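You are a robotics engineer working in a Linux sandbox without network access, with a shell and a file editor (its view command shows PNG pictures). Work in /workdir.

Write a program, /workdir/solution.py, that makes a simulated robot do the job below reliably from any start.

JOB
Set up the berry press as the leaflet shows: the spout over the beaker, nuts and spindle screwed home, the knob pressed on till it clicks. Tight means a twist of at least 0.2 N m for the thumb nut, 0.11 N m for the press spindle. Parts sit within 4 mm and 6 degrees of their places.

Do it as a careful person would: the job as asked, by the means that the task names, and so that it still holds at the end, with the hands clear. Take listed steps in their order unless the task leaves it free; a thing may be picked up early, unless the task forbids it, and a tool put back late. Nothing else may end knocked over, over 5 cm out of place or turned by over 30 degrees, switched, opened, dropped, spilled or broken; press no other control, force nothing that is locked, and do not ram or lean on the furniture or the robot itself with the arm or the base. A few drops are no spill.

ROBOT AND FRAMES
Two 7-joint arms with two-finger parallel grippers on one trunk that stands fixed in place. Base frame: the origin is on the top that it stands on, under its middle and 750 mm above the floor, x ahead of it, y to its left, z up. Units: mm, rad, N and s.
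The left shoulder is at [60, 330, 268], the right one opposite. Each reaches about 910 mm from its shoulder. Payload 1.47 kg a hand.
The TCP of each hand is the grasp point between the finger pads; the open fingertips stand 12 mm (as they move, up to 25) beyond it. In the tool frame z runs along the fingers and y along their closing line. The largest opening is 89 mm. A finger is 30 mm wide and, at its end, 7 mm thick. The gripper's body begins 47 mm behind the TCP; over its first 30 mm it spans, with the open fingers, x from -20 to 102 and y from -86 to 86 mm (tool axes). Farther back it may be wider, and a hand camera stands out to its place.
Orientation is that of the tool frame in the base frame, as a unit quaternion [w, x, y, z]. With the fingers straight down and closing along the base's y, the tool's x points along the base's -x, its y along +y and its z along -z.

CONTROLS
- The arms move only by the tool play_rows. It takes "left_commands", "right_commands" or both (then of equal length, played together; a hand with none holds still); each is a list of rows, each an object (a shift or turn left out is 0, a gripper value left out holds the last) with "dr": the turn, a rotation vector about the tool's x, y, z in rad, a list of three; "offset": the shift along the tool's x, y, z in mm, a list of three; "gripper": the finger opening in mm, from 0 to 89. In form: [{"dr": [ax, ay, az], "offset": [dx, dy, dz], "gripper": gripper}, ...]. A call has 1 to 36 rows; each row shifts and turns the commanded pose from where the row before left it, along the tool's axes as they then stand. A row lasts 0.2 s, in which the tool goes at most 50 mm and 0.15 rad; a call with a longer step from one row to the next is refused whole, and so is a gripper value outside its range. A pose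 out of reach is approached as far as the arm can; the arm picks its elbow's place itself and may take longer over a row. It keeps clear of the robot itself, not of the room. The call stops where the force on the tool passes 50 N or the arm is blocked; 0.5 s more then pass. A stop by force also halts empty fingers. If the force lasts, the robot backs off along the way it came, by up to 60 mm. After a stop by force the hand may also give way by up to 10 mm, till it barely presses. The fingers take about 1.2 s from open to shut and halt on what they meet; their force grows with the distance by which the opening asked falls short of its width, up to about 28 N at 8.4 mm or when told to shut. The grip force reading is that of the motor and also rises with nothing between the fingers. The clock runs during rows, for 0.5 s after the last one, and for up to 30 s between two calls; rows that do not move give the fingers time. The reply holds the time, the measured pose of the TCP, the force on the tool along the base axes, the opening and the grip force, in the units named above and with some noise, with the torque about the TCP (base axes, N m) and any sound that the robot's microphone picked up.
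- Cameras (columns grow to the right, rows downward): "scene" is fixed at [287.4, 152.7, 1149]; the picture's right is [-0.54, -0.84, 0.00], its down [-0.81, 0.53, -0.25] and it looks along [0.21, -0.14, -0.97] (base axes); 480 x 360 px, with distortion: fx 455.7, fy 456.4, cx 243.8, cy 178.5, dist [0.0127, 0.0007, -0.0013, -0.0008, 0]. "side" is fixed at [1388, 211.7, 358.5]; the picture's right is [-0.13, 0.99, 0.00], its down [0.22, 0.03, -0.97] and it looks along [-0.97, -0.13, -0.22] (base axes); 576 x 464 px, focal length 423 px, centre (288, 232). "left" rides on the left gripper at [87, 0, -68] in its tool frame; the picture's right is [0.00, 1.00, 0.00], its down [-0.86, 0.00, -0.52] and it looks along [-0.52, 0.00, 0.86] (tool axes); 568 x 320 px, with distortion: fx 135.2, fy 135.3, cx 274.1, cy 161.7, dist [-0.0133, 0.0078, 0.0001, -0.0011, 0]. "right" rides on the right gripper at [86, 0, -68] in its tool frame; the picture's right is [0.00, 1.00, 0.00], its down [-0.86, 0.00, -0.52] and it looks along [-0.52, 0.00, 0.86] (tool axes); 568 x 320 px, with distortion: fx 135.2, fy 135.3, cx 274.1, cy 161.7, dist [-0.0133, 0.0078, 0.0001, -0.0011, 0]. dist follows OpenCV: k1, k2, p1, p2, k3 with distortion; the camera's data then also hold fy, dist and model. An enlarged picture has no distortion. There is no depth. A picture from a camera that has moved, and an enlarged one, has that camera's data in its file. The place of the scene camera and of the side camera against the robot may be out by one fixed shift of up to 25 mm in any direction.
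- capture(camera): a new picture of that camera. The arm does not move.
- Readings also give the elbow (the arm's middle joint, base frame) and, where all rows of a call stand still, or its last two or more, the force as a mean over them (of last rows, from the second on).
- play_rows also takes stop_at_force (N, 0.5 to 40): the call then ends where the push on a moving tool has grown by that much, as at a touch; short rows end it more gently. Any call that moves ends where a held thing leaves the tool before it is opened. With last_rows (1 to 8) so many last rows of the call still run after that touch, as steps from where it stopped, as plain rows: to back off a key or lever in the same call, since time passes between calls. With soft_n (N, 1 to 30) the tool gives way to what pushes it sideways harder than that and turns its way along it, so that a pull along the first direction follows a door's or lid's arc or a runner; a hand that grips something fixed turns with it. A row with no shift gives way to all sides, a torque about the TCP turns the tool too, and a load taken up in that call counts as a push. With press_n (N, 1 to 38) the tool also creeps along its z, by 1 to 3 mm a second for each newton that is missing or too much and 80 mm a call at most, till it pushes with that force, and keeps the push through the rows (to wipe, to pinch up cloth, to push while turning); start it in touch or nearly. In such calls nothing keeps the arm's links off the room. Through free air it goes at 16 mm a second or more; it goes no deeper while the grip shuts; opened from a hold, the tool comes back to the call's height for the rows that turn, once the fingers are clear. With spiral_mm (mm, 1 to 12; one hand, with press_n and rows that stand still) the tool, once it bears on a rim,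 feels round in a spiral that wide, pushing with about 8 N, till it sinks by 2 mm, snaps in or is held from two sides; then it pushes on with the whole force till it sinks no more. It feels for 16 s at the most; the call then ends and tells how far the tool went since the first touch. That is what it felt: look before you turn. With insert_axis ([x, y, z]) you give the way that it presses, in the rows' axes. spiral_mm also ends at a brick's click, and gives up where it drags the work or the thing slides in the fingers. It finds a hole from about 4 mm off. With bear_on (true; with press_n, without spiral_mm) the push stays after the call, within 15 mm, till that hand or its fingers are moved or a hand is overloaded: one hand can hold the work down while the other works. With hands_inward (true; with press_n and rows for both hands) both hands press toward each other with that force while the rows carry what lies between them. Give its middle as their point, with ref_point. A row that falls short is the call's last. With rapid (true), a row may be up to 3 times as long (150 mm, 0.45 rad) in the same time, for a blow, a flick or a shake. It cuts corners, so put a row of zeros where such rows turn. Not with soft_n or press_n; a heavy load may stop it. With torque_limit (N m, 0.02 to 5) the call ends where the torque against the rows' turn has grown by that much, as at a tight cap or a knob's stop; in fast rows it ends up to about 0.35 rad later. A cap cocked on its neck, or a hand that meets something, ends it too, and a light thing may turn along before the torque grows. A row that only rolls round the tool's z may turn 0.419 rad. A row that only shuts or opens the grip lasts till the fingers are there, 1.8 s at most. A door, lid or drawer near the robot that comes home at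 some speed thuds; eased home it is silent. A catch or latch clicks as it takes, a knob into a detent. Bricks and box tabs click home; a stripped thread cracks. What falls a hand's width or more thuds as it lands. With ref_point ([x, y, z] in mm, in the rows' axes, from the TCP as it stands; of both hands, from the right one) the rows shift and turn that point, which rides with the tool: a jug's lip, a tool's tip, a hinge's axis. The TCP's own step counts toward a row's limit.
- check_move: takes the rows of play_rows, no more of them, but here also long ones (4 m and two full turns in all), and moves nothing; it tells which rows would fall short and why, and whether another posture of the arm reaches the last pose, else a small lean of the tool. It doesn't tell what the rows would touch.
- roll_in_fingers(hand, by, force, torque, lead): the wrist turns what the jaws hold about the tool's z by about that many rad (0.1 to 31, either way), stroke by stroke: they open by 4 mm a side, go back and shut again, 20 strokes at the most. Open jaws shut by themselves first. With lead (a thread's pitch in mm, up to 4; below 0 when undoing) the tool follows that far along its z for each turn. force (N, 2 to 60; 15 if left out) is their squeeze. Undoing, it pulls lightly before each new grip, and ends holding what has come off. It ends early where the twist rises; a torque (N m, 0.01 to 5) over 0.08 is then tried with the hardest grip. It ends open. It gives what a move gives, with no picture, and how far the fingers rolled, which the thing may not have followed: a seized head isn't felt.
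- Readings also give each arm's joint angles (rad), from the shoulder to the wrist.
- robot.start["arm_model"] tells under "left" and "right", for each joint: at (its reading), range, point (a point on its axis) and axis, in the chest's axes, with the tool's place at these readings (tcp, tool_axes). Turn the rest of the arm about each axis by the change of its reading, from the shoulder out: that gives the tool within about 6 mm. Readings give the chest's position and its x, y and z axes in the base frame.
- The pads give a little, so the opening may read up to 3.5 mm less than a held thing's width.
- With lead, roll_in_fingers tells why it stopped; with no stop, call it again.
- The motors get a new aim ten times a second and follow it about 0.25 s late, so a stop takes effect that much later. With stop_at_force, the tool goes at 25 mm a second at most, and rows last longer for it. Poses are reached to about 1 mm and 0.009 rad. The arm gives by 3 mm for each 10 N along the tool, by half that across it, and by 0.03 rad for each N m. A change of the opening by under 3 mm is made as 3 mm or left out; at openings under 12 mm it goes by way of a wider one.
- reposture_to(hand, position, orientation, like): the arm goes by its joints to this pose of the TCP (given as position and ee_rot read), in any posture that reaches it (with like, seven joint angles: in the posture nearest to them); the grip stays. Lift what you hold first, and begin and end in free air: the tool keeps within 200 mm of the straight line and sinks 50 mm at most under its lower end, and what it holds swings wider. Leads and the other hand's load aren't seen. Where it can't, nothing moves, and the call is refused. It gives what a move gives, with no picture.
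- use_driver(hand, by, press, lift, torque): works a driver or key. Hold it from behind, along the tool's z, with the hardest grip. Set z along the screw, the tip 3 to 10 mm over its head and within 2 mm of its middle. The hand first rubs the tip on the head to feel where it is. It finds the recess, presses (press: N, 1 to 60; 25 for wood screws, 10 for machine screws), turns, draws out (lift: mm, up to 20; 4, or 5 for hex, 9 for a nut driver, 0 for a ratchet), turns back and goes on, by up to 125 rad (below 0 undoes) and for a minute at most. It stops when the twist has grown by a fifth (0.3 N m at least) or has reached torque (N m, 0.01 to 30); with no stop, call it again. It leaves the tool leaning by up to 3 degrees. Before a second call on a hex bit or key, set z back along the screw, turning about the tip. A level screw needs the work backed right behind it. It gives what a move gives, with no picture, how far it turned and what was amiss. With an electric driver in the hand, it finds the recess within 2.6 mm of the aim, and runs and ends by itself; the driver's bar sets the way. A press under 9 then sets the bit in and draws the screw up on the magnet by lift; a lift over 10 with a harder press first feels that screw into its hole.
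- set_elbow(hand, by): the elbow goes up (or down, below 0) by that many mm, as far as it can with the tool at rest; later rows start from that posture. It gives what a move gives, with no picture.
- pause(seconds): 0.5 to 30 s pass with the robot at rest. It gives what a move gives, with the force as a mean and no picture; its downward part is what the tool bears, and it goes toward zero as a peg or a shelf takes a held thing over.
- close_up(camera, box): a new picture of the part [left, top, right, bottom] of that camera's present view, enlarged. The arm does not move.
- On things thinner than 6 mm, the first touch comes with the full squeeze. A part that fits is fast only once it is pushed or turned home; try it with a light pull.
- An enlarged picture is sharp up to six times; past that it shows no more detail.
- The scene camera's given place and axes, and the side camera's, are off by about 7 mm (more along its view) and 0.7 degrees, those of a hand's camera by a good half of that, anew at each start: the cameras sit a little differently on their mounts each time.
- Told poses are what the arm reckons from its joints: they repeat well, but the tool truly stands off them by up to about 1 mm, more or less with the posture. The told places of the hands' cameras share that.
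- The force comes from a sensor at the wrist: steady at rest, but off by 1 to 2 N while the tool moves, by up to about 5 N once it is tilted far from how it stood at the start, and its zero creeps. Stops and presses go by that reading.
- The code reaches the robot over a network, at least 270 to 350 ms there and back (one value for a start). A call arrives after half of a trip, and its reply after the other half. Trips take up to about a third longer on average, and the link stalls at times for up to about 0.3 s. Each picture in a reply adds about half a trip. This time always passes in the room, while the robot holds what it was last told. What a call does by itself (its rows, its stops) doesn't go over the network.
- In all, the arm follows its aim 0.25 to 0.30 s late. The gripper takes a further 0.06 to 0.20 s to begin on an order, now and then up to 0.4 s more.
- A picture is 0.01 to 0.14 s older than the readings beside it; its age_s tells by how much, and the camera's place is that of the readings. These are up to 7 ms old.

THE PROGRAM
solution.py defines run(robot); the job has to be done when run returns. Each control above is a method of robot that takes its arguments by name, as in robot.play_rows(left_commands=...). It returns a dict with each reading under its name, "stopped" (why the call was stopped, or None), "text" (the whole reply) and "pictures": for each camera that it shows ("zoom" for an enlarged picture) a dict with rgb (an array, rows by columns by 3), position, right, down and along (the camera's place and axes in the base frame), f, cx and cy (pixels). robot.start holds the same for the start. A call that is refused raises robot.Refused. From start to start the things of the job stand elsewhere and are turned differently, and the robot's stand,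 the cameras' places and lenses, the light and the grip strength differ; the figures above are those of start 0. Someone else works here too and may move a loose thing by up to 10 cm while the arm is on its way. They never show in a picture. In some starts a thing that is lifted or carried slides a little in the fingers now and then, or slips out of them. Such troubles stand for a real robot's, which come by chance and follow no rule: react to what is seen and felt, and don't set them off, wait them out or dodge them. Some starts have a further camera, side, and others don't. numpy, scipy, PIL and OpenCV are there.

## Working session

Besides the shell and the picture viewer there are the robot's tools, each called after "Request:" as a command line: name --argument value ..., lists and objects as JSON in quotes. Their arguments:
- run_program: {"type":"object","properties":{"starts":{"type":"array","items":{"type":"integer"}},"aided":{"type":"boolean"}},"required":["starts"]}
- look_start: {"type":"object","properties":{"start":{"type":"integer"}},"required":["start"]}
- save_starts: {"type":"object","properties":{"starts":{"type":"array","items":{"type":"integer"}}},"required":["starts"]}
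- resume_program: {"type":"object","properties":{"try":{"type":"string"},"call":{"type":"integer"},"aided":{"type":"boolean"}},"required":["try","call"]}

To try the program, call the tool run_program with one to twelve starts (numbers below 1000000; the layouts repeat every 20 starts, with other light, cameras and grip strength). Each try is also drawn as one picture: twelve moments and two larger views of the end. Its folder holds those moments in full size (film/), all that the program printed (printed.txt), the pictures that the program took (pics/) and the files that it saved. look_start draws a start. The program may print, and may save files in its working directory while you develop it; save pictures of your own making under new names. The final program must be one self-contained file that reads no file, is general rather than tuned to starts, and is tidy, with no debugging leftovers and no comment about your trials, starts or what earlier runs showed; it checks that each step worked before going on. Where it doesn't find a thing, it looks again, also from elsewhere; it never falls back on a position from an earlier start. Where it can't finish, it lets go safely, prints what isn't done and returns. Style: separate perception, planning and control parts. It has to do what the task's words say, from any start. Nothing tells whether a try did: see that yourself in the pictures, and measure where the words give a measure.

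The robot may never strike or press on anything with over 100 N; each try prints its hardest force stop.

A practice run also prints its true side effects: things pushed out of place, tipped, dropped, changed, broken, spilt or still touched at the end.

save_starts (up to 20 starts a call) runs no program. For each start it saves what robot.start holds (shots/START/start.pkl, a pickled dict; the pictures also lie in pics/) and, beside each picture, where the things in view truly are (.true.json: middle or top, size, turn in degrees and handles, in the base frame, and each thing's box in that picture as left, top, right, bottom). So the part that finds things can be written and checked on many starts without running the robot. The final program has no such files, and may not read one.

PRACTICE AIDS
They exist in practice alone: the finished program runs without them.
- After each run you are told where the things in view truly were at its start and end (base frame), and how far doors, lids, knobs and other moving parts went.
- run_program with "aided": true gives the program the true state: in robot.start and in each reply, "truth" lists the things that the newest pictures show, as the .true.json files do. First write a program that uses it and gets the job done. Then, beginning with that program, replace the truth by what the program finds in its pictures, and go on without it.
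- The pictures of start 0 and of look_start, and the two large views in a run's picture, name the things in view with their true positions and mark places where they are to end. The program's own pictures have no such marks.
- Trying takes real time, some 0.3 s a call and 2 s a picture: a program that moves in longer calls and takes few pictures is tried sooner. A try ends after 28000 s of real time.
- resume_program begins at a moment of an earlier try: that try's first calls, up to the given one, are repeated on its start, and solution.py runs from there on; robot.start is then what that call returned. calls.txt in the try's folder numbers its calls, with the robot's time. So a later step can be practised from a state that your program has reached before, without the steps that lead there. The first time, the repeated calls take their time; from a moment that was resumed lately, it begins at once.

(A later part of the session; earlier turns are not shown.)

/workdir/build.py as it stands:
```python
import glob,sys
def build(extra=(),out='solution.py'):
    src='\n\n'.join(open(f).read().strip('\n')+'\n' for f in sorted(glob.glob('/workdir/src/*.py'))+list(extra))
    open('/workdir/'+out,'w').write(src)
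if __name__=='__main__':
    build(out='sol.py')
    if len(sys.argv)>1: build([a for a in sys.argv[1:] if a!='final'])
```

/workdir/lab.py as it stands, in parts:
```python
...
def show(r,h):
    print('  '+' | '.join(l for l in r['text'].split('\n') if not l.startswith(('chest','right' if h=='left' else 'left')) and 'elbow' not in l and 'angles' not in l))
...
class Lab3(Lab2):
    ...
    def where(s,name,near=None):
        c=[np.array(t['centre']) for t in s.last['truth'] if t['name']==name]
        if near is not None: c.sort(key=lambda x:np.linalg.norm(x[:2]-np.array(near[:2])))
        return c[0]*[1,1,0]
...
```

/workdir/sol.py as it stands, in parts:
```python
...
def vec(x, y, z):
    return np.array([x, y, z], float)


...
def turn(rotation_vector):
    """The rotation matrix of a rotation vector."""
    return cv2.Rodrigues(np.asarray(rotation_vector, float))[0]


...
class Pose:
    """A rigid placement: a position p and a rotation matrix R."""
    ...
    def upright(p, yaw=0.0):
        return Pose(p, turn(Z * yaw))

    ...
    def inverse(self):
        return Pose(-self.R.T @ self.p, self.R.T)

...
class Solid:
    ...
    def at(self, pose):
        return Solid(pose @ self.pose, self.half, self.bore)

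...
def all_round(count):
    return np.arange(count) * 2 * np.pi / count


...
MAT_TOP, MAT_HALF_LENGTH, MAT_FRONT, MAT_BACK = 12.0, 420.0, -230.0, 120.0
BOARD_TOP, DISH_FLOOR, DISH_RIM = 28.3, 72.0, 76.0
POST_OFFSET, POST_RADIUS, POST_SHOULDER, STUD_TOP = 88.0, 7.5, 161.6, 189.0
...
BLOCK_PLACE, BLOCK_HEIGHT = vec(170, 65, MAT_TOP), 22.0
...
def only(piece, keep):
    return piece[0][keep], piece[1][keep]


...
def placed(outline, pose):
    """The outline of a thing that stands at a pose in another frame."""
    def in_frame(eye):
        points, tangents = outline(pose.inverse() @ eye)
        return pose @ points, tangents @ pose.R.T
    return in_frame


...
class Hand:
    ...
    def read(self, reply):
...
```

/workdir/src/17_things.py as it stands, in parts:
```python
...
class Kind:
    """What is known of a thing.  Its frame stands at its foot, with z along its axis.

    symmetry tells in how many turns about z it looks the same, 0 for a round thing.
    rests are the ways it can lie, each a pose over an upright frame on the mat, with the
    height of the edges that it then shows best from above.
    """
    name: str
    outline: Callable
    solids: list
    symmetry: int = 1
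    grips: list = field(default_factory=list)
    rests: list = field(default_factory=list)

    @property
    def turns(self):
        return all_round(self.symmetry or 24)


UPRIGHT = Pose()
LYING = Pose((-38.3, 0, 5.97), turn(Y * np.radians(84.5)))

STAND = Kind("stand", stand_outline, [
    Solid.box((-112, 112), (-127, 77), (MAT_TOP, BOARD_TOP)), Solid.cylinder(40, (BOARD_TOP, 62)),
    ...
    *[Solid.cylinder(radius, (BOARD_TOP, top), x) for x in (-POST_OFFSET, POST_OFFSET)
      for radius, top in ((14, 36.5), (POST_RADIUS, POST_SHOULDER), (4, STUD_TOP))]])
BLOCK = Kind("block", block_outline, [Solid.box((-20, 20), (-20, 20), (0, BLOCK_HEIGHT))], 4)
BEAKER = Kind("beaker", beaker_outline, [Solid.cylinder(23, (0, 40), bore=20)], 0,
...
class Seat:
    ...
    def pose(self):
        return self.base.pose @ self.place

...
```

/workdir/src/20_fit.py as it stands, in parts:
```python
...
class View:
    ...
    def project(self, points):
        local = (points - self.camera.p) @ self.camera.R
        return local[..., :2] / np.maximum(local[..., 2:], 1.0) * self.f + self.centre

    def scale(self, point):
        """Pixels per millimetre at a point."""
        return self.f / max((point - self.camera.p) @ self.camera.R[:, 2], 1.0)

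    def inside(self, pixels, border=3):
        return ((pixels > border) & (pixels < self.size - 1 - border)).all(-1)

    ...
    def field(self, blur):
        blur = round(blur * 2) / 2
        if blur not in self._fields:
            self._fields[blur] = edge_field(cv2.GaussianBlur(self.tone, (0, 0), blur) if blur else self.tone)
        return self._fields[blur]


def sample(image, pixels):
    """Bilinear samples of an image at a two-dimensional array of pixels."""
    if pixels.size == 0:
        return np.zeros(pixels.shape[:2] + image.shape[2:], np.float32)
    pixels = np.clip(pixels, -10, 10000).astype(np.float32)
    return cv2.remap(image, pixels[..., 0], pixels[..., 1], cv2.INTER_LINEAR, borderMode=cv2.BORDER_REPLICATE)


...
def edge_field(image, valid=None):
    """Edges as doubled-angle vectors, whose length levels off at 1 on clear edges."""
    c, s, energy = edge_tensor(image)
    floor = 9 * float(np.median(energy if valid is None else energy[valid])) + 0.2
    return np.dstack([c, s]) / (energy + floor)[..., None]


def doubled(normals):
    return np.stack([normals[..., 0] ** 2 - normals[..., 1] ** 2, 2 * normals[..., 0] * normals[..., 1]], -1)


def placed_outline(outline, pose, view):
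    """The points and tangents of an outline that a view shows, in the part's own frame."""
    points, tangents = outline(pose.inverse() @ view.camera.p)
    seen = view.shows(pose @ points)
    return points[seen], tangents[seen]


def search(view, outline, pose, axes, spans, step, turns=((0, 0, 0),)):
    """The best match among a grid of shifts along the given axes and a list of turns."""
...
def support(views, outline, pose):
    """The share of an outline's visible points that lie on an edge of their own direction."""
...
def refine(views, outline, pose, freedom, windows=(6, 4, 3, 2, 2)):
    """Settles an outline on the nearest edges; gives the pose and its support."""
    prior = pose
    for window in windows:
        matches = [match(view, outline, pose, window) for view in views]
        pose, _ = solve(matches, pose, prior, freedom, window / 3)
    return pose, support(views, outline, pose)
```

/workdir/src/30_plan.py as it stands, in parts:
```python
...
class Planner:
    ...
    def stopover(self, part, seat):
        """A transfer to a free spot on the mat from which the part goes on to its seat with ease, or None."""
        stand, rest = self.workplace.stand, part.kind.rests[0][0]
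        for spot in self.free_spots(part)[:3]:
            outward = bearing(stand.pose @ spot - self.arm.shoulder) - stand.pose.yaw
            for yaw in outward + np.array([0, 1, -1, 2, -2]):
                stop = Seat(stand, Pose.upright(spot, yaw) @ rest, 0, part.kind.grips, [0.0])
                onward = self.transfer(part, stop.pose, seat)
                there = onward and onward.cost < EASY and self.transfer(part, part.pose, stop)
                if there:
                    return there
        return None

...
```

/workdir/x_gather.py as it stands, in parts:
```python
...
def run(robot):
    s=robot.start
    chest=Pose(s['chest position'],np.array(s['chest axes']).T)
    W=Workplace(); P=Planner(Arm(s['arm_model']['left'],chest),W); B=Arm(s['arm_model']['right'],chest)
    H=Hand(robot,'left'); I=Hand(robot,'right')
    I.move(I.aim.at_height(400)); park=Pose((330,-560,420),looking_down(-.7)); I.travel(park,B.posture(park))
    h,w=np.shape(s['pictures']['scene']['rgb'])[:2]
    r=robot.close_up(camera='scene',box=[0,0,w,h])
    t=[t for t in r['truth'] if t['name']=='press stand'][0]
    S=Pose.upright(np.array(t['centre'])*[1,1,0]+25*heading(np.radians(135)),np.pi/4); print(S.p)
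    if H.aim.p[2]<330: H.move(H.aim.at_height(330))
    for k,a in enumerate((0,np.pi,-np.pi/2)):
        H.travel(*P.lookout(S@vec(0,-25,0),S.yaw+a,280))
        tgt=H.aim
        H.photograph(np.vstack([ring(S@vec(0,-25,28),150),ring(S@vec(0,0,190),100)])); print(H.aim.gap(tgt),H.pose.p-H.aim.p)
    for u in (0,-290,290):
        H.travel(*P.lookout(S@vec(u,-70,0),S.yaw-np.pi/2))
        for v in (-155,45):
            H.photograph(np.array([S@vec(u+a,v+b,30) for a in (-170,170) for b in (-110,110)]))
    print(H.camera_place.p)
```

View /workdir/tmp/a.png

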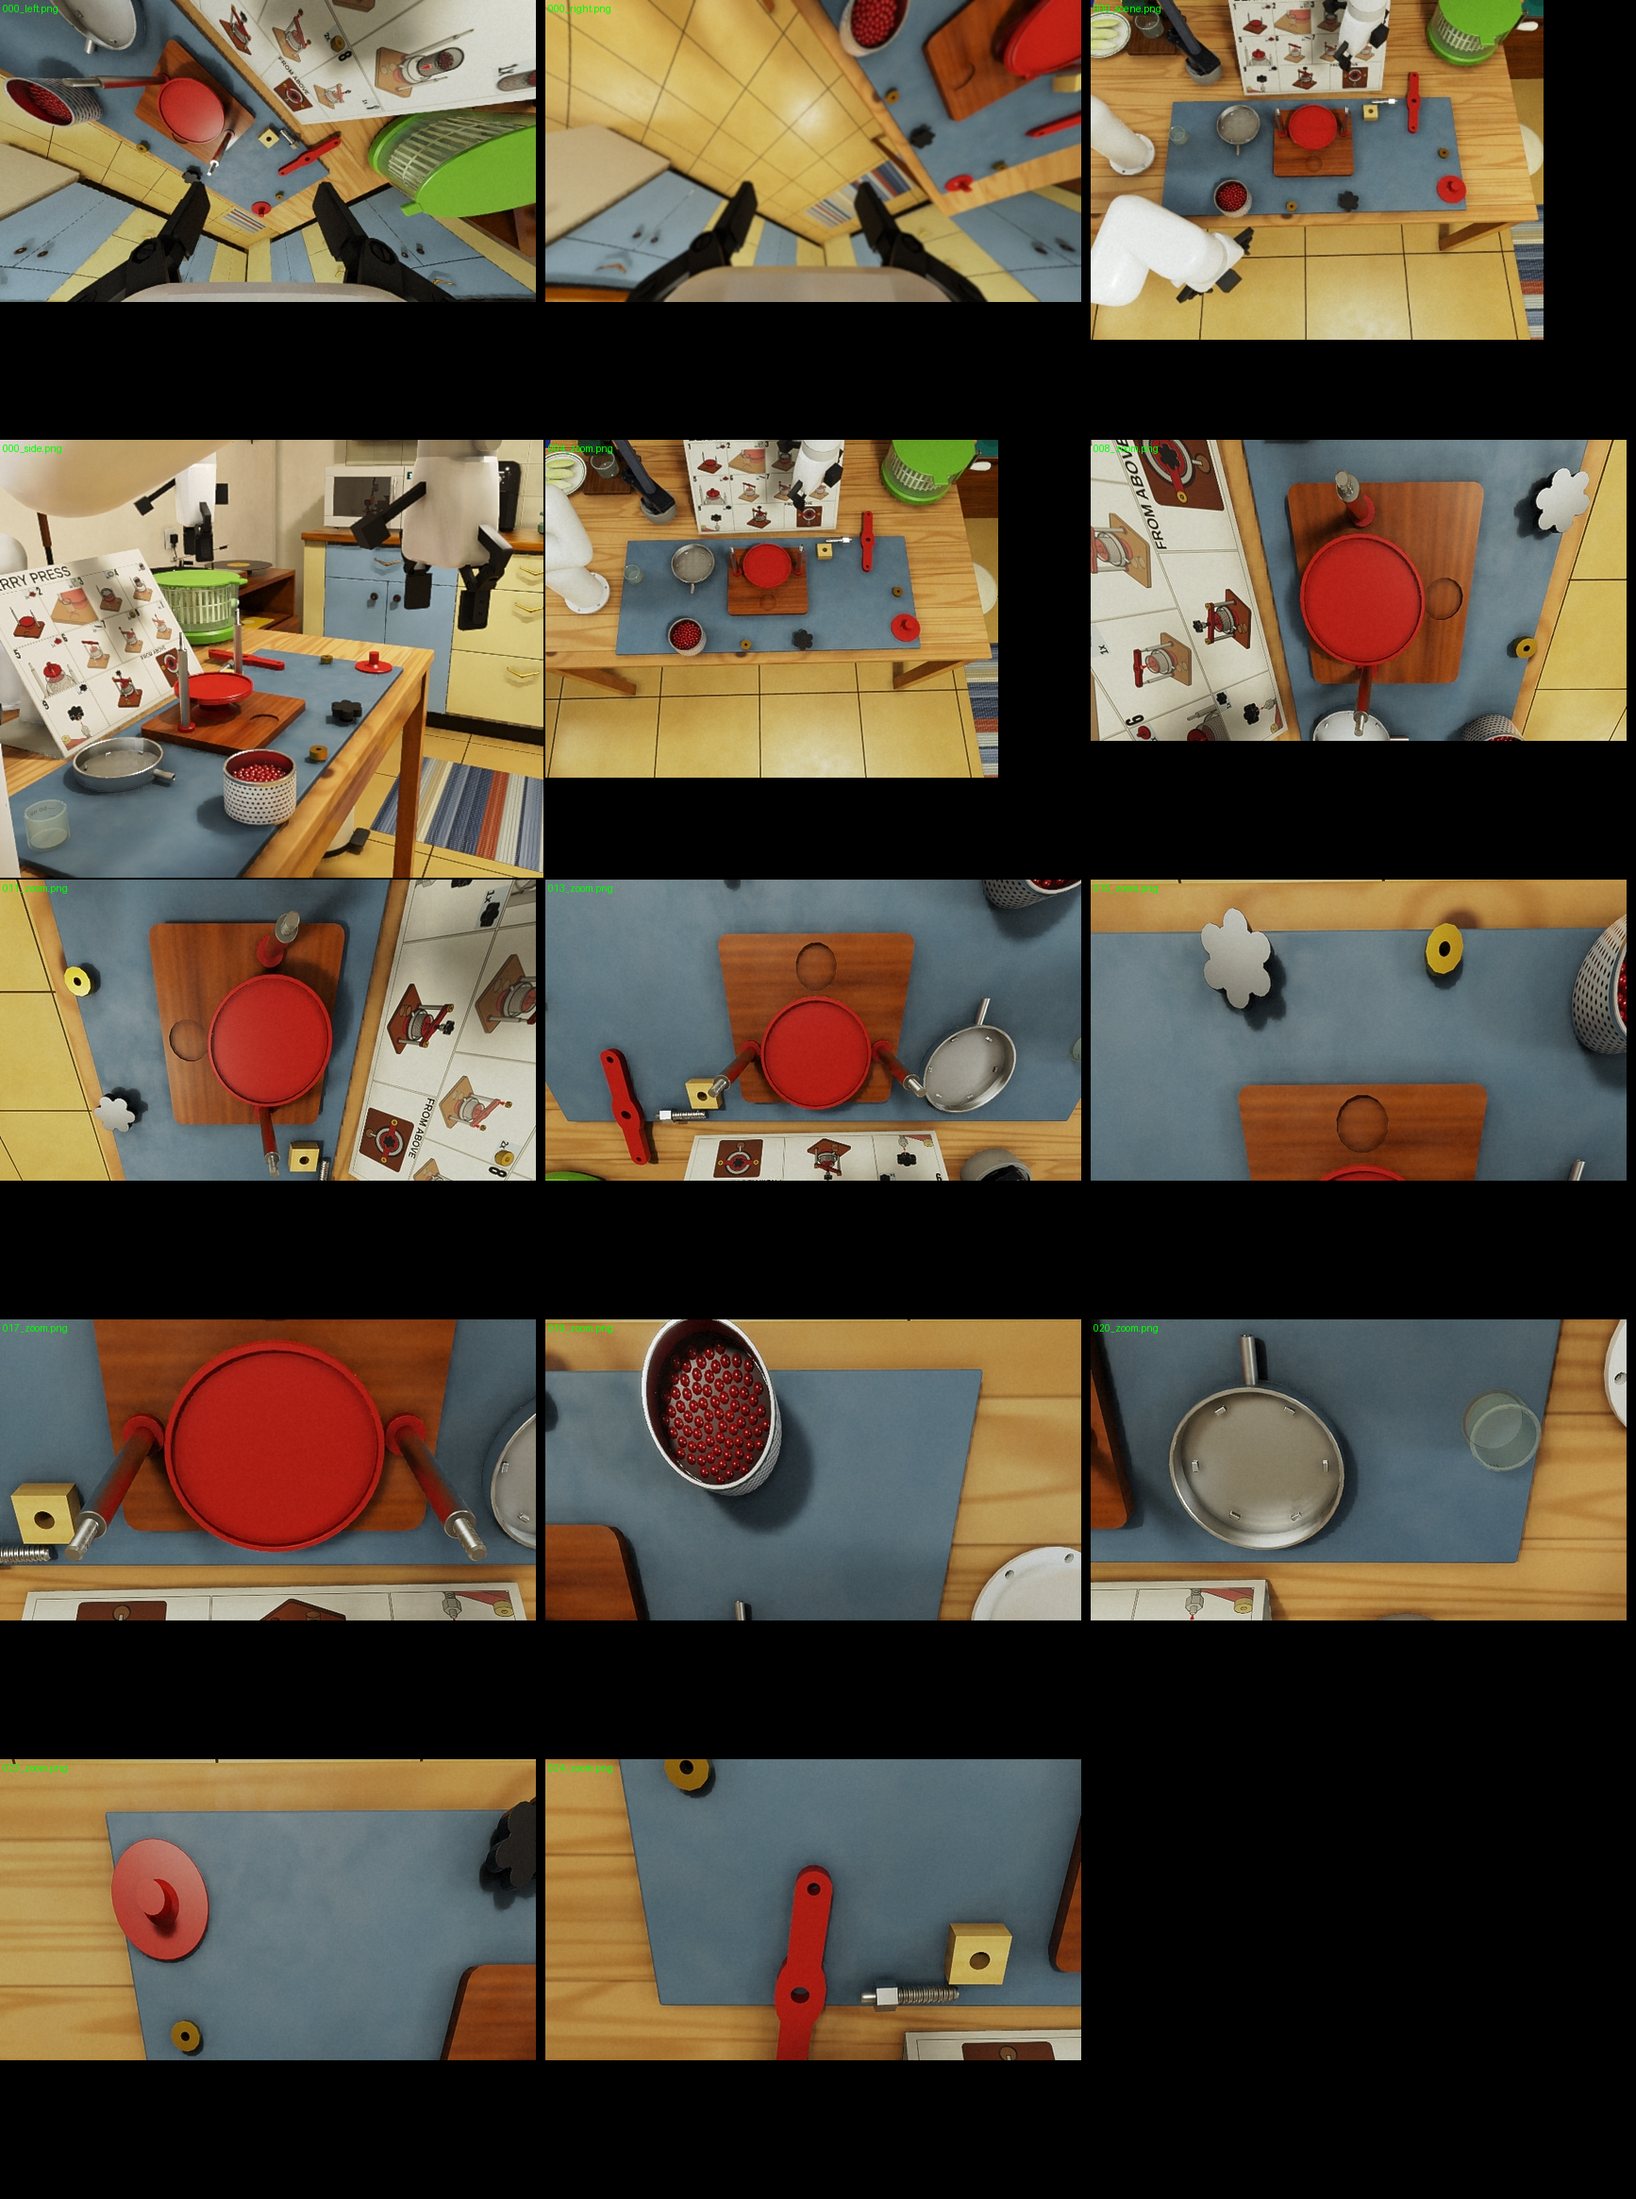

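```bash
cd /workdir && sed -i 's/for v in (-155,45)/for v in (-160,65)/; s/for b in (-110,110)/for b in (-120,120)/' x_gather.py && python3 build.py x_gather.py && cat > src/25_find.py <<'E'
# ======================================================================================
# Perception: finding things, and telling exactly where they are
# ======================================================================================

CELL = 1.5
ON_THE_MAT = (4, 4, 0.7, 0.004, 0.004, 0.1)


def locate(views, outline, pose, frame, freedom, spans, spins=(0.0,)):
    """Fits an outline near a pose; gives the fitted pose and its support.

    freedom (see solve), the spans of the search along each axis and its spins about z
    are all meant in the given frame.
    """
    inner = frame.inverse() @ pose
    outline = placed(outline, inner)
    view = max(views, key=lambda view: len(placed_outline(outline, frame, view)[0]))
    frame = search(view, outline, frame, frame.R.T, spans, 1.0, [Z * spin for spin in spins])
    frame, score = refine(views, outline, frame, freedom)
    return frame @ inner, score


def locate_on_mat(views, kind, pose, span=5):
    """Fits a part that rests near a pose."""
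    frame = Pose(np.mean([solid.at(pose).pose.p for solid in kind.solids], 0))
    spins = [0.0] if kind.symmetry == 0 else np.arange(-4, 4.1) * 1.5 / kind.radius
    freedom = np.array(ON_THE_MAT) * [1, 1, 1, 1, 1, kind.symmetry > 0]
    return locate(views, kind.outline, pose, frame, freedom, (span, span, 0), spins)


def level_edges(views, height):
    """The views' edges laid onto a level plane; gives the place of the first cell, and the cells."""
    corners = []
    for view in views:
        rays = np.c_[(view.size * [[0, 0], [0, 1], [1, 0], [1, 1]] - view.centre) / view.f, np.ones(4)] @ view.camera.R.T
        descent = np.maximum(-rays[:, 2:], 0.55 * np.linalg.norm(rays, axis=1, keepdims=True))
        corners += list(view.camera.p + rays * (view.camera.p[2] - height) / descent)
    low, high = np.min(corners, 0), np.max(corners, 0)
    points = np.stack(np.meshgrid(np.arange(low[0], high[0], CELL), np.arange(low[1], high[1], CELL), [height]), -1)
    points = points[:, :, 0]
    total, count = 0, 0
    for view in views:
        pixels = view.project(points)
        valid = view.inside(pixels, 4)
        blur = 0.4 * CELL * view.scale(points[valid].mean(0))
        total += edge_field(sample(cv2.GaussianBlur(view.tone, (0, 0), blur), pixels), valid) * valid[..., None]
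        count += valid
    return points[0, 0], cv2.GaussianBlur((total / np.maximum(count, 1)[..., None]).astype(np.float32), (0, 0), 0.6)


def candidates(views, kind, count):
    """The poses in which a thing's level edges best match those that the views show."""
    rest, level = kind.rest
    origin, edges = level_edges(views, MAT_TOP + level)
    outline = placed(kind.outline, rest)(Z * 5000)
    points, tangents = only(outline, (np.abs(outline[0][:, 2] - level) < 8) & (np.abs(outline[1][:, 2]) < 0.5))
    half = int(np.linalg.norm(points[:, :2], axis=1).max() / CELL) + 2
    edges = np.pad(edges, ((half, half), (half, half), (0, 0)))
    repeats = 1 if rest.tilt > 0.1 else kind.symmetry
    yaws = np.arange(0, 2 * np.pi / repeats, 2.5 / half) if repeats else [0.0]
    scores, best_yaws = -np.inf, 0.0
    for yaw in yaws:
        R = turn(Z * yaw)
        template = np.zeros((2 * half + 1, 2 * half + 1, 2), np.float32)
        cells = np.round(points @ R.T / CELL).astype(int) + half
        np.add.at(template, (cells[:, 1], cells[:, 0]), doubled(np.cross(tangents @ R.T, Z)) / len(points))
        score = cv2.matchTemplate(edges, template, cv2.TM_CCORR)
        scores, best_yaws = np.maximum(scores, score), np.where(score > scores, yaw, best_yaws)
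    rows, columns = np.nonzero((scores == cv2.dilate(scores, np.ones((9, 9)))) & (scores > 0.1))
    for k in np.argsort(-scores[rows, columns])[:count]:
        spot = origin + vec(columns[k] * CELL, rows[k] * CELL, -level)
        yield Pose.upright(spot, best_yaws[rows[k], columns[k]]) @ rest
E
python3 - <<'E'
s=open('/workdir/src/17_things.py').read()
s=s.replace('''    rests are the ways it can lie, each a pose over an upright frame on the mat, with the
    height of the edges that it then shows best from above.
''','''    rest is how it lies on the mat: its pose over an upright frame there, and the height of
    the edges that it then shows best from above.
''')
s=s.replace("    rests: list = field(default_factory=list)\n","    rest: tuple = None\n")
s=s.replace('''        return all_round(self.symmetry or 24)
''','''        return all_round(self.symmetry or 24)

    @property
    def radius(self):
        """How far it reaches out from its middle as it rests."""
        return np.linalg.norm(placed(self.outline, self.rest[0])(Z * 5000)[0][:, :2], axis=1).max()
''')
import re
s=re.sub(r'\[\((UPRIGHT|LYING), (\w+)\)\]\)',r'(\1, \2))',s)
s=s.replace("(4, STUD_TOP))]])","(4, STUD_TOP))]],\n    rest=(Pose(-Z * MAT_TOP), DISH_RIM - MAT_TOP))")
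s=s.replace("(0, BLOCK_HEIGHT))], 4)","(0, BLOCK_HEIGHT))], 4,\n             rest=(UPRIGHT, BLOCK_HEIGHT))")
open('/workdir/src/17_things.py','w').write(s)
s=open('/workdir/src/30_plan.py').read()
s=s.replace("part.kind.rests[0][0]","part.kind.rest[0]")
open('/workdir/src/30_plan.py','w').write(s)
E
grep -n "UPRIGHT\|LYING" src/17_things.py
```

```text
99:UPRIGHT = Pose()
100:LYING = Pose((-38.3, 0, 5.97), turn(Y * np.radians(84.5)))
109:             rest=(UPRIGHT, BLOCK_HEIGHT))
111:              grips_across(Z * 30, 16, 45), (UPRIGHT, 40))
114:           1, grips_on_wall(59.6, 17, 10, np.radians(np.arange(-60, 241, 15))), (UPRIGHT, 24))
116:              grips_on_wall(42.1, 52, 45.5, [0]), (UPRIGHT, 60))
118:             grips_across(Z * 26, 14, 21.6), (UPRIGHT, 5))
122:            + grips_across(vec(50, 0, 7), 1.5, 25.6, 3), (UPRIGHT, BEAM_THICKNESS))
123:NUT = Kind("thumb nut", nut_outline, [Solid.cylinder(14, (0, 16))], 0, grips_across(Z * 10.5, 3, 26.8), (UPRIGHT, 16))
126:               grips_on_lying(LYING, Z * 58, 24.9, (0, 15, -15, 30, -30))
127:               + grips_on_lying(LYING, Z * 68, 24.9, (0, 15, -15), cost=2)
128:               + grips_on_lying(LYING, Z * 29, 11.8, (0, 15, -15), cost=1), (LYING, 11))
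129:KNOB = Kind("knob", knob_outline, [Solid.cylinder(26, (0, 26))], 6, grips_across(Z * 19, 10, 51.9), (UPRIGHT, 26))
130:SPINDLE_SIDE_GRIPS = grips_on_lying(LYING, Z * 58, 24.9, (-18, -10, -25), [0.0])
```

Request:
run_program --starts '[20,22,23,24,26,27,28,29,30]' --aided true

```text
start 20: the program ran to its end; ended at 33 s after 19 calls; force stops 0; side effects: none; picture: runs/017_start20/film.png
truly, at the start (base frame, mm): juice beaker middle [366.0, -248.0, 32.0], turned -33.0 degrees; juice pan middle [245.0, -53.0, 24.0], turned -135.0 degrees; currant basket middle [479.0, -131.0, 42.0], turned -125.0 degrees; pressing plate middle [686.0, 177.0, 30.0], turned -23.0 degrees; cross beam middle [549.0, 286.0, 19.0], turned 126.0 degrees; thumb nut middle [602.0, 98.0, 20.0], turned 153.0 degrees; thumb nut middle [701.0, 295.0, 20.0], turned 25.0 degrees; press spindle middle [561.0, 8.0, 22.0], turned 91.0 degrees; star knob middle [590.0, -52.0, 25.0], turned -42.0 degrees; press stand middle [414.0, 53.0, 101.0], turned 45.0 degrees; press leaflet middle [226.0, 242.0, 133.0], turned 46.0 degrees; press work board middle [435.0, 32.0, 17.0], turned 45.0 degrees
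truly, at the end (base frame, mm): juice beaker middle [366.0, -248.0, 32.0], turned -33.0 degrees; juice pan middle [245.0, -53.0, 24.0], turned -135.0 degrees; currant basket middle [479.0, -131.0, 42.0], turned -125.0 degrees; pressing plate middle [686.0, 177.0, 30.0], turned -23.0 degrees; cross beam middle [549.0, 286.0, 19.0], turned 126.0 degrees; thumb nut middle [602.0, 98.0, 20.0], turned 153.0 degrees; thumb nut middle [701.0, 295.0, 20.0], turned 25.0 degrees; press spindle middle [561.0, 8.0, 22.0], turned 91.0 degrees; star knob middle [590.0, -52.0, 25.0], turned -42.0 degrees; press stand middle [414.0, 53.0, 101.0], turned 45.0 degrees; press work board middle [435.0, 32.0, 17.0], turned 45.0 degrees
[396.32233047  70.67766953   0.        ]
(np.float64(0.46361531148590845), np.float64(0.004069023613723024)) [0.06344579 0.4291294  0.06081672]
(np.float64(0.13699380507679992), np.float64(0.0037384455491504876)) [ 0.40676831  0.07572127 -0.10500594]
(np.float64(0.8055014708639735), np.float64(0.006279966223207565)) [ 0.63236461  0.38768412 -0.30274738]
[ 86.55320632   0.19183538 -68.52297636]

start 22: the program ran to its end; ended at 33 s after 19 calls; force stops 0; side effects: none; picture: runs/017_start22/film.png
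truly, at the start (base frame, mm): juice beaker middle [327.0, -189.0, 32.0], turned 127.0 degrees; juice pan middle [125.0, -103.0, 24.0], turned -48.0 degrees; currant basket middle [247.0, -319.0, 42.0], turned 57.0 degrees; pressing plate middle [733.0, 187.0, 30.0], turned -47.0 degrees; cross beam middle [590.0, 272.0, 19.0], turned 135.0 degrees; thumb nut middle [680.0, 262.0, 20.0], turned 164.0 degrees; thumb nut middle [496.0, 276.0, 20.0], turned -15.0 degrees; press spindle middle [655.0, 20.0, 22.0], turned -16.0 degrees; star knob middle [645.0, 331.0, 25.0], turned -90.0 degrees; press leaflet middle [245.0, 264.0, 133.0], turned 46.0 degrees; press stand middle [414.0, 53.0, 101.0], turned 45.0 degrees; press work board middle [435.0, 32.0, 17.0], turned 45.0 degrees; spinner lid middle [503.0, 649.0, 156.0], turned to -0.0 degrees (shut 0.0, open 100.0)
truly, at the end (base frame, mm): juice beaker middle [327.0, -189.0, 32.0], turned 127.0 degrees; juice pan middle [125.0, -103.0, 24.0], turned -48.0 degrees; currant basket middle [247.0, -319.0, 42.0], turned 57.0 degrees; pressing plate middle [733.0, 187.0, 30.0], turned -47.0 degrees; cross beam middle [590.0, 272.0, 19.0], turned 135.0 degrees; thumb nut middle [680.0, 262.0, 20.0], turned 164.0 degrees; thumb nut middle [496.0, 276.0, 20.0], turned -15.0 degrees; press spindle middle [655.0, 20.0, 22.0], turned -16.0 degrees; star knob middle [645.0, 331.0, 25.0], turned -90.0 degrees; press stand middle [414.0, 53.0, 101.0], turned 45.0 degrees; press work board middle [435.0, 32.0, 17.0], turned 45.0 degrees
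truly, parts that move: spinner lid turns from 0 (shut) to 100 (open) degrees: -0 at the start, -0 to -0 on the way, -0 at the end
[396.32233047  70.67766953   0.        ]
(np.float64(0.6918213969516561), np.float64(0.0033127680746362015)) [-0.31554809  0.02977357 -0.14563201]
(np.float64(0.6121889721188515), np.float64(0.0036801323855988844)) [-0.37019907  0.42686083 -0.22340218]
(np.float64(0.8045763479740656), np.float64(0.002642823460992127)) [-0.12920729  0.46336637  0.01320843]
[ 86.79010501  -0.09622085 -68.59521161]

start 23: the program ran to its end; ended at 32 s after 18 calls; force stops 0; side effects: none; picture: runs/017_start23/film.png
truly, at the start (base frame, mm): juice beaker middle [355.0, -187.0, 32.0], turned -18.0 degrees; juice pan middle [271.0, -87.0, 24.0], turned -125.0 degrees; currant basket middle [168.0, -228.0, 42.0], turned 90.0 degrees; pressing plate middle [659.0, 61.0, 30.0], turned 23.0 degrees; cross beam middle [790.0, 207.0, 19.0], turned -146.0 degrees; thumb nut middle [503.0, -72.0, 20.0], turned -48.0 degrees; thumb nut middle [535.0, -23.0, 20.0], turned -160.0 degrees; press spindle middle [596.0, 133.0, 22.0], turned -79.0 degrees; star knob middle [473.0, -136.0, 25.0], turned 125.0 degrees; press leaflet middle [242.0, 262.0, 133.0], turned 45.0 degrees; press stand middle [414.0, 53.0, 101.0], turned 45.0 degrees; press work board middle [435.0, 32.0, 17.0], turned 45.0 degrees
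truly, at the end (base frame, mm): juice beaker middle [355.0, -187.0, 32.0], turned -18.0 degrees; juice pan middle [271.0, -87.0, 24.0], turned -125.0 degrees; currant basket middle [168.0, -228.0, 42.0], turned 90.0 degrees; pressing plate middle [659.0, 61.0, 30.0], turned 23.0 degrees; cross beam middle [790.0, 207.0, 19.0], turned -146.0 degrees; thumb nut middle [503.0, -72.0, 20.0], turned -48.0 degrees; thumb nut middle [535.0, -23.0, 20.0], turned -160.0 degrees; press spindle middle [596.0, 133.0, 22.0], turned -79.0 degrees; star knob middle [473.0, -136.0, 25.0], turned 125.0 degrees; press stand middle [414.0, 53.0, 101.0], turned 45.0 degrees; press work board middle [435.0, 32.0, 17.0], turned 45.0 degrees
[396.32233047  70.67766953   0.        ]
(np.float64(0.7409401096650041), np.float64(0.0023964483634081398)) [-0.13182929  0.07641568  0.04418276]
(np.float64(0.35412723669870083), np.float64(0.006033060405836199)) [ 0.24857235  0.17494921 -0.07270999]
(np.float64(0.7511037769300436), np.float64(0.0027685958121004147)) [ 0.1495938   0.52972904 -0.12267156]
[ 8.66937505e+01  1.80092440e-03 -6.84475515e+01]

start 24: the program ran to its end; ended at 33 s after 19 calls; force stops 0; side effects: none; picture: runs/017_start24/film.png
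truly, at the start (base frame, mm): juice beaker middle [355.0, -216.0, 32.0], turned 55.0 degrees; juice pan middle [119.0, -124.0, 24.0], turned -144.0 degrees; currant basket middle [253.0, -30.0, 42.0], turned -39.0 degrees; pressing plate middle [552.0, 180.0, 30.0], turned 94.0 degrees; cross beam middle [583.0, 293.0, 19.0], turned 130.0 degrees; thumb nut middle [481.0, -96.0, 20.0], turned 148.0 degrees; thumb nut middle [708.0, 285.0, 20.0], turned 26.0 degrees; press spindle middle [603.0, 109.0, 22.0], turned 90.0 degrees; star knob middle [636.0, 355.0, 25.0], turned 163.0 degrees; press leaflet middle [249.0, 267.0, 133.0], turned 46.0 degrees; press stand middle [414.0, 53.0, 101.0], turned 45.0 degrees; press work board middle [435.0, 32.0, 17.0], turned 45.0 degrees; spinner lid middle [503.0, 649.0, 156.0], turned to -0.0 degrees (shut 0.0, open 100.0); spinner basket middle [499.0, 654.0, 80.0], turned to -0.0 degrees (shut 0.0, open 360.0)
truly, at the end (base frame, mm): juice beaker middle [355.0, -216.0, 32.0], turned 55.0 degrees; juice pan middle [119.0, -124.0, 24.0], turned -144.0 degrees; currant basket middle [253.0, -30.0, 42.0], turned -39.0 degrees; pressing plate middle [552.0, 180.0, 30.0], turned 94.0 degrees; cross beam middle [583.0, 293.0, 19.0], turned 130.0 degrees; thumb nut middle [481.0, -96.0, 20.0], turned 148.0 degrees; thumb nut middle [708.0, 285.0, 20.0], turned 26.0 degrees; press spindle middle [603.0, 109.0, 22.0], turned 90.0 degrees; star knob middle [636.0, 355.0, 25.0], turned 163.0 degrees; press stand middle [414.0, 53.0, 101.0], turned 45.0 degrees; press work board middle [435.0, 32.0, 17.0], turned 45.0 degrees; press leaflet middle [249.0, 267.0, 133.0], turned 46.0 degrees
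truly, parts that move: spinner lid turns from 0 (shut) to 100 (open) degrees: -0 at the start, -0 to -0 on the way, -0 at the end; spinner basket turns from 0 (shut) to 360 (open) degrees: -0 at the start, -0 to -0 on the way, -0 at the end
[396.32233047  70.67766953   0.        ]
(np.float64(0.7525554661768309), np.float64(0.0009819881697590617)) [-0.53801176 -0.34198055 -0.10264265]
(np.float64(0.41332878062483547), np.float64(0.0015341028470516943)) [-0.2317054   0.28332581 -0.01778047]
(np.float64(0.35123973809007), np.float64(0.004832856424943698)) [-0.29747747  0.09324821  0.2579508 ]
[ 86.75647429  -0.33953667 -68.70132655]

start 26: the program ran to its end; ended at 30 s after 18 calls; force stops 0; side effects: none; picture: runs/017_start26/film.png
truly, at the start (base frame, mm): juice beaker middle [313.0, -187.0, 32.0], turned -168.0 degrees; juice pan middle [233.0, -71.0, 24.0], turned 45.0 degrees; currant basket middle [152.0, -203.0, 42.0], turned -36.0 degrees; pressing plate middle [764.0, 138.0, 30.0], turned -76.0 degrees; cross beam middle [620.0, 289.0, 19.0], turned 82.0 degrees; thumb nut middle [439.0, -118.0, 20.0], turned -118.0 degrees; thumb nut middle [698.0, 62.0, 20.0], turned 123.0 degrees; press spindle middle [629.0, 138.0, 22.0], turned 141.0 degrees; star knob middle [534.0, 179.0, 25.0], turned -63.0 degrees; press leaflet middle [226.0, 242.0, 133.0], turned 46.0 degrees; press stand middle [414.0, 53.0, 101.0], turned 45.0 degrees; press work board middle [435.0, 32.0, 17.0], turned 45.0 degrees
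truly, at the end (base frame, mm): juice beaker middle [313.0, -187.0, 32.0], turned -168.0 degrees; juice pan middle [233.0, -71.0, 24.0], turned 45.0 degrees; currant basket middle [152.0, -203.0, 42.0], turned -36.0 degrees; pressing plate middle [764.0, 138.0, 30.0], turned -76.0 degrees; cross beam middle [620.0, 289.0, 19.0], turned 82.0 degrees; thumb nut middle [439.0, -118.0, 20.0], turned -118.0 degrees; thumb nut middle [698.0, 62.0, 20.0], turned 123.0 degrees; press spindle middle [629.0, 138.0, 22.0], turned 141.0 degrees; star knob middle [534.0, 179.0, 25.0], turned -63.0 degrees; press stand middle [414.0, 53.0, 101.0], turned 45.0 degrees; press work board middle [435.0, 32.0, 17.0], turned 45.0 degrees
[396.32233047  70.67766953   0.        ]
(np.float64(0.6874959299827709), np.float64(0.0029493655431357866)) [ 0.31548972 -0.25676845  0.13749885]
(np.float64(0.28649355634789475), np.float64(0.0025291827484364487)) [-0.30075499 -0.10934377 -0.14217158]
(np.float64(0.8351921765671448), np.float64(0.004629769544630602)) [-0.32232547 -0.27666778 -0.29364253]
[ 86.34318233  -0.20103811 -68.13989648]

start 27: the program ran to its end; ended at 32 s after 19 calls; force stops 0; side effects: none; picture: runs/017_start27/film.png
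truly, at the start (base frame, mm): juice beaker middle [579.0, -47.0, 32.0], turned -151.0 degrees; juice pan middle [136.0, -158.0, 24.0], turned 128.0 degrees; currant basket middle [270.0, -290.0, 42.0], turned -148.0 degrees; pressing plate middle [795.0, 171.0, 30.0], turned 65.0 degrees; cross beam middle [537.0, 320.0, 19.0], turned 134.0 degrees; thumb nut middle [544.0, 210.0, 20.0], turned -9.0 degrees; thumb nut middle [689.0, 69.0, 20.0], turned 65.0 degrees; press spindle middle [571.0, 171.0, 22.0], turned 57.0 degrees; star knob middle [664.0, 312.0, 25.0], turned 109.0 degrees; press leaflet middle [226.0, 242.0, 133.0], turned 46.0 degrees; press stand middle [414.0, 53.0, 101.0], turned 45.0 degrees; press work board middle [435.0, 32.0, 17.0], turned 45.0 degrees
truly, at the end (base frame, mm): juice beaker middle [579.0, -47.0, 32.0], turned -151.0 degrees; juice pan middle [136.0, -158.0, 24.0], turned 128.0 degrees; currant basket middle [270.0, -290.0, 42.0], turned -148.0 degrees; pressing plate middle [795.0, 171.0, 30.0], turned 65.0 degrees; cross beam middle [537.0, 320.0, 19.0], turned 134.0 degrees; thumb nut middle [544.0, 210.0, 20.0], turned -9.0 degrees; thumb nut middle [689.0, 69.0, 20.0], turned 65.0 degrees; press spindle middle [571.0, 171.0, 22.0], turned 57.0 degrees; star knob middle [664.0, 312.0, 25.0], turned 109.0 degrees; press stand middle [414.0, 53.0, 101.0], turned 45.0 degrees; press work board middle [435.0, 32.0, 17.0], turned 45.0 degrees
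[396.32233047  70.67766953   0.        ]
(np.float64(0.36069490399006315), np.float64(0.003007174029042954)) [ 0.50658384  0.01423137 -0.08390788]
(np.float64(0.8134668119199208), np.float64(0.006583645320142848)) [0.33944031 0.01411274 0.01115034]
(np.float64(1.0276949481561246), np.float64(0.003517840592107455)) [ 0.25020029 -0.18183585 -0.15307626]
[ 86.14069906   0.19804908 -68.68181138]

start 28: the program ran to its end; ended at 32 s after 19 calls; force stops 0; side effects: none; picture: runs/017_start28/film.png
truly, at the start (base frame, mm): juice beaker middle [173.0, -124.0, 32.0], turned -58.0 degrees; juice pan middle [269.0, -35.0, 24.0], turned 45.0 degrees; currant basket middle [342.0, -240.0, 42.0], turned 14.0 degrees; pressing plate middle [767.0, 146.0, 30.0], turned 142.0 degrees; cross beam middle [564.0, 336.0, 19.0], turned -47.0 degrees; thumb nut middle [617.0, 202.0, 20.0], turned 158.0 degrees; thumb nut middle [699.0, 352.0, 20.0], turned 116.0 degrees; press spindle middle [482.0, -67.0, 22.0], turned -53.0 degrees; star knob middle [612.0, -12.0, 25.0], turned 80.0 degrees; press leaflet middle [250.0, 267.0, 133.0], turned 47.0 degrees; press stand middle [449.0, 88.0, 101.0], turned 45.0 degrees; press work board middle [470.0, 67.0, 17.0], turned 45.0 degrees
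truly, at the end (base frame, mm): juice beaker middle [173.0, -124.0, 32.0], turned -58.0 degrees; juice pan middle [269.0, -35.0, 24.0], turned 45.0 degrees; currant basket middle [342.0, -240.0, 42.0], turned 14.0 degrees; pressing plate middle [767.0, 146.0, 30.0], turned 142.0 degrees; cross beam middle [564.0, 336.0, 19.0], turned -47.0 degrees; thumb nut middle [617.0, 202.0, 20.0], turned 158.0 degrees; thumb nut middle [699.0, 352.0, 20.0], turned 116.0 degrees; press spindle middle [482.0, -67.0, 22.0], turned -53.0 degrees; star knob middle [612.0, -12.0, 25.0], turned 80.0 degrees; press stand middle [449.0, 88.0, 101.0], turned 45.0 degrees; press work board middle [470.0, 67.0, 17.0], turned 45.0 degrees
[431.32233047 105.67766953   0.        ]
(np.float64(0.42792336497329453), np.float64(0.0036462660549344077)) [-0.04402722  0.41928274  0.04746721]
(np.float64(0.5439844665574145), np.float64(0.004562773802896791)) [ 0.27132748  0.05060879 -0.32528264]
(np.float64(0.789832945348758), np.float64(0.002859322830625599)) [0.24893077 0.76339362 0.04807475]
[ 86.50745714   0.17792841 -68.76383456]

start 29: the program ran to its end; ended at 32 s after 19 calls; force stops 0; side effects: none; picture: runs/017_start29/film.png
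truly, at the start (base frame, mm): juice beaker middle [177.0, -190.0, 32.0], turned -138.0 degrees; juice pan middle [233.0, -71.0, 24.0], turned 45.0 degrees; currant basket middle [226.0, -293.0, 42.0], turned 149.0 degrees; pressing plate middle [715.0, 293.0, 30.0], turned 92.0 degrees; cross beam middle [590.0, 272.0, 19.0], turned 135.0 degrees; thumb nut middle [718.0, 82.0, 20.0], turned -81.0 degrees; thumb nut middle [529.0, 236.0, 20.0], turned -94.0 degrees; press spindle middle [602.0, -29.0, 22.0], turned -47.0 degrees; star knob middle [614.0, 363.0, 25.0], turned 88.0 degrees; press leaflet middle [226.0, 242.0, 133.0], turned 46.0 degrees; press stand middle [414.0, 53.0, 101.0], turned 45.0 degrees; press work board middle [435.0, 32.0, 17.0], turned 45.0 degrees; spinner lid middle [503.0, 649.0, 156.0], turned to -0.0 degrees (shut 0.0, open 100.0); spinner basket middle [499.0, 654.0, 80.0], turned to -0.0 degrees (shut 0.0, open 360.0)
truly, at the end (base frame, mm): juice beaker middle [177.0, -190.0, 32.0], turned -138.0 degrees; juice pan middle [233.0, -71.0, 24.0], turned 45.0 degrees; currant basket middle [226.0, -293.0, 42.0], turned 149.0 degrees; pressing plate middle [715.0, 293.0, 30.0], turned 92.0 degrees; cross beam middle [590.0, 272.0, 19.0], turned 135.0 degrees; thumb nut middle [718.0, 82.0, 20.0], turned -81.0 degrees; thumb nut middle [529.0, 236.0, 20.0], turned -94.0 degrees; press spindle middle [602.0, -29.0, 22.0], turned -47.0 degrees; star knob middle [614.0, 363.0, 25.0], turned 88.0 degrees; press stand middle [414.0, 53.0, 101.0], turned 45.0 degrees; press work board middle [435.0, 32.0, 17.0], turned 45.0 degrees
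truly, parts that move: spinner lid turns from 0 (shut) to 100 (open) degrees: -0 at the start, -0 to -0 on the way, -0 at the end; spinner basket turns from 0 (shut) to 360 (open) degrees: -0 at the start, -0 to -0 on the way, -0 at the end
[396.32233047  70.67766953   0.        ]
(np.float64(0.495875629414719), np.float64(0.005989190829379696)) [ 0.18580212 -0.43222666 -0.07707196]
(np.float64(0.5870393922246309), np.float64(0.00415500232512346)) [-0.09111103 -0.55475321  0.01378637]
(np.float64(0.5994328067629014), np.float64(0.003938277109105985)) [-0.07152804 -0.41233524 -0.28870219]
[ 8.63275441e+01 -2.55876390e-02 -6.85727255e+01]

start 30: the program ran to its end; ended at 31 s after 19 calls; force stops 0; side effects: none; picture: runs/017_start30/film.png
truly, at the start (base frame, mm): juice beaker middle [148.0, -185.0, 32.0], turned 3.0 degrees; juice pan middle [233.0, -71.0, 24.0], turned 45.0 degrees; currant basket middle [235.0, -320.0, 42.0], turned -101.0 degrees; pressing plate middle [776.0, 176.0, 30.0], turned -114.0 degrees; cross beam middle [635.0, 327.0, 19.0], turned 11.0 degrees; thumb nut middle [584.0, 132.0, 20.0], turned -60.0 degrees; thumb nut middle [547.0, 220.0, 20.0], turned -105.0 degrees; press spindle middle [691.0, 114.0, 22.0], turned -83.0 degrees; star knob middle [561.0, -60.0, 25.0], turned 121.0 degrees; press leaflet middle [240.0, 256.0, 133.0], turned 46.0 degrees; press stand middle [414.0, 53.0, 101.0], turned 45.0 degrees; press work board middle [435.0, 32.0, 17.0], turned 45.0 degrees
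truly, at the end (base frame, mm): juice beaker middle [148.0, -185.0, 32.0], turned 3.0 degrees; juice pan middle [233.0, -71.0, 24.0], turned 45.0 degrees; currant basket middle [235.0, -320.0, 42.0], turned -101.0 degrees; pressing plate middle [776.0, 176.0, 30.0], turned -114.0 degrees; cross beam middle [635.0, 327.0, 19.0], turned 11.0 degrees; thumb nut middle [584.0, 132.0, 20.0], turned -60.0 degrees; thumb nut middle [547.0, 220.0, 20.0], turned -105.0 degrees; press spindle middle [691.0, 114.0, 22.0], turned -83.0 degrees; star knob middle [561.0, -60.0, 25.0], turned 121.0 degrees; press stand middle [414.0, 53.0, 101.0], turned 45.0 degrees; press work board middle [435.0, 32.0, 17.0], turned 45.0 degrees
[396.32233047  70.67766953   0.        ]
(np.float64(0.6604340061209267), np.float64(0.0030169461222539252)) [ 0.26388747  0.27556963 -0.04981356]
(np.float64(0.5388099140725898), np.float64(0.0036959829756600614)) [0.51741256 0.14608616 0.36618984]
(np.float64(0.7095453310931722), np.float64(0.001385816810508077)) [ 0.17842591  0.15833032 -0.21986991]
[ 8.65056536e+01  7.26993142e-02 -6.86133368e+01]
```

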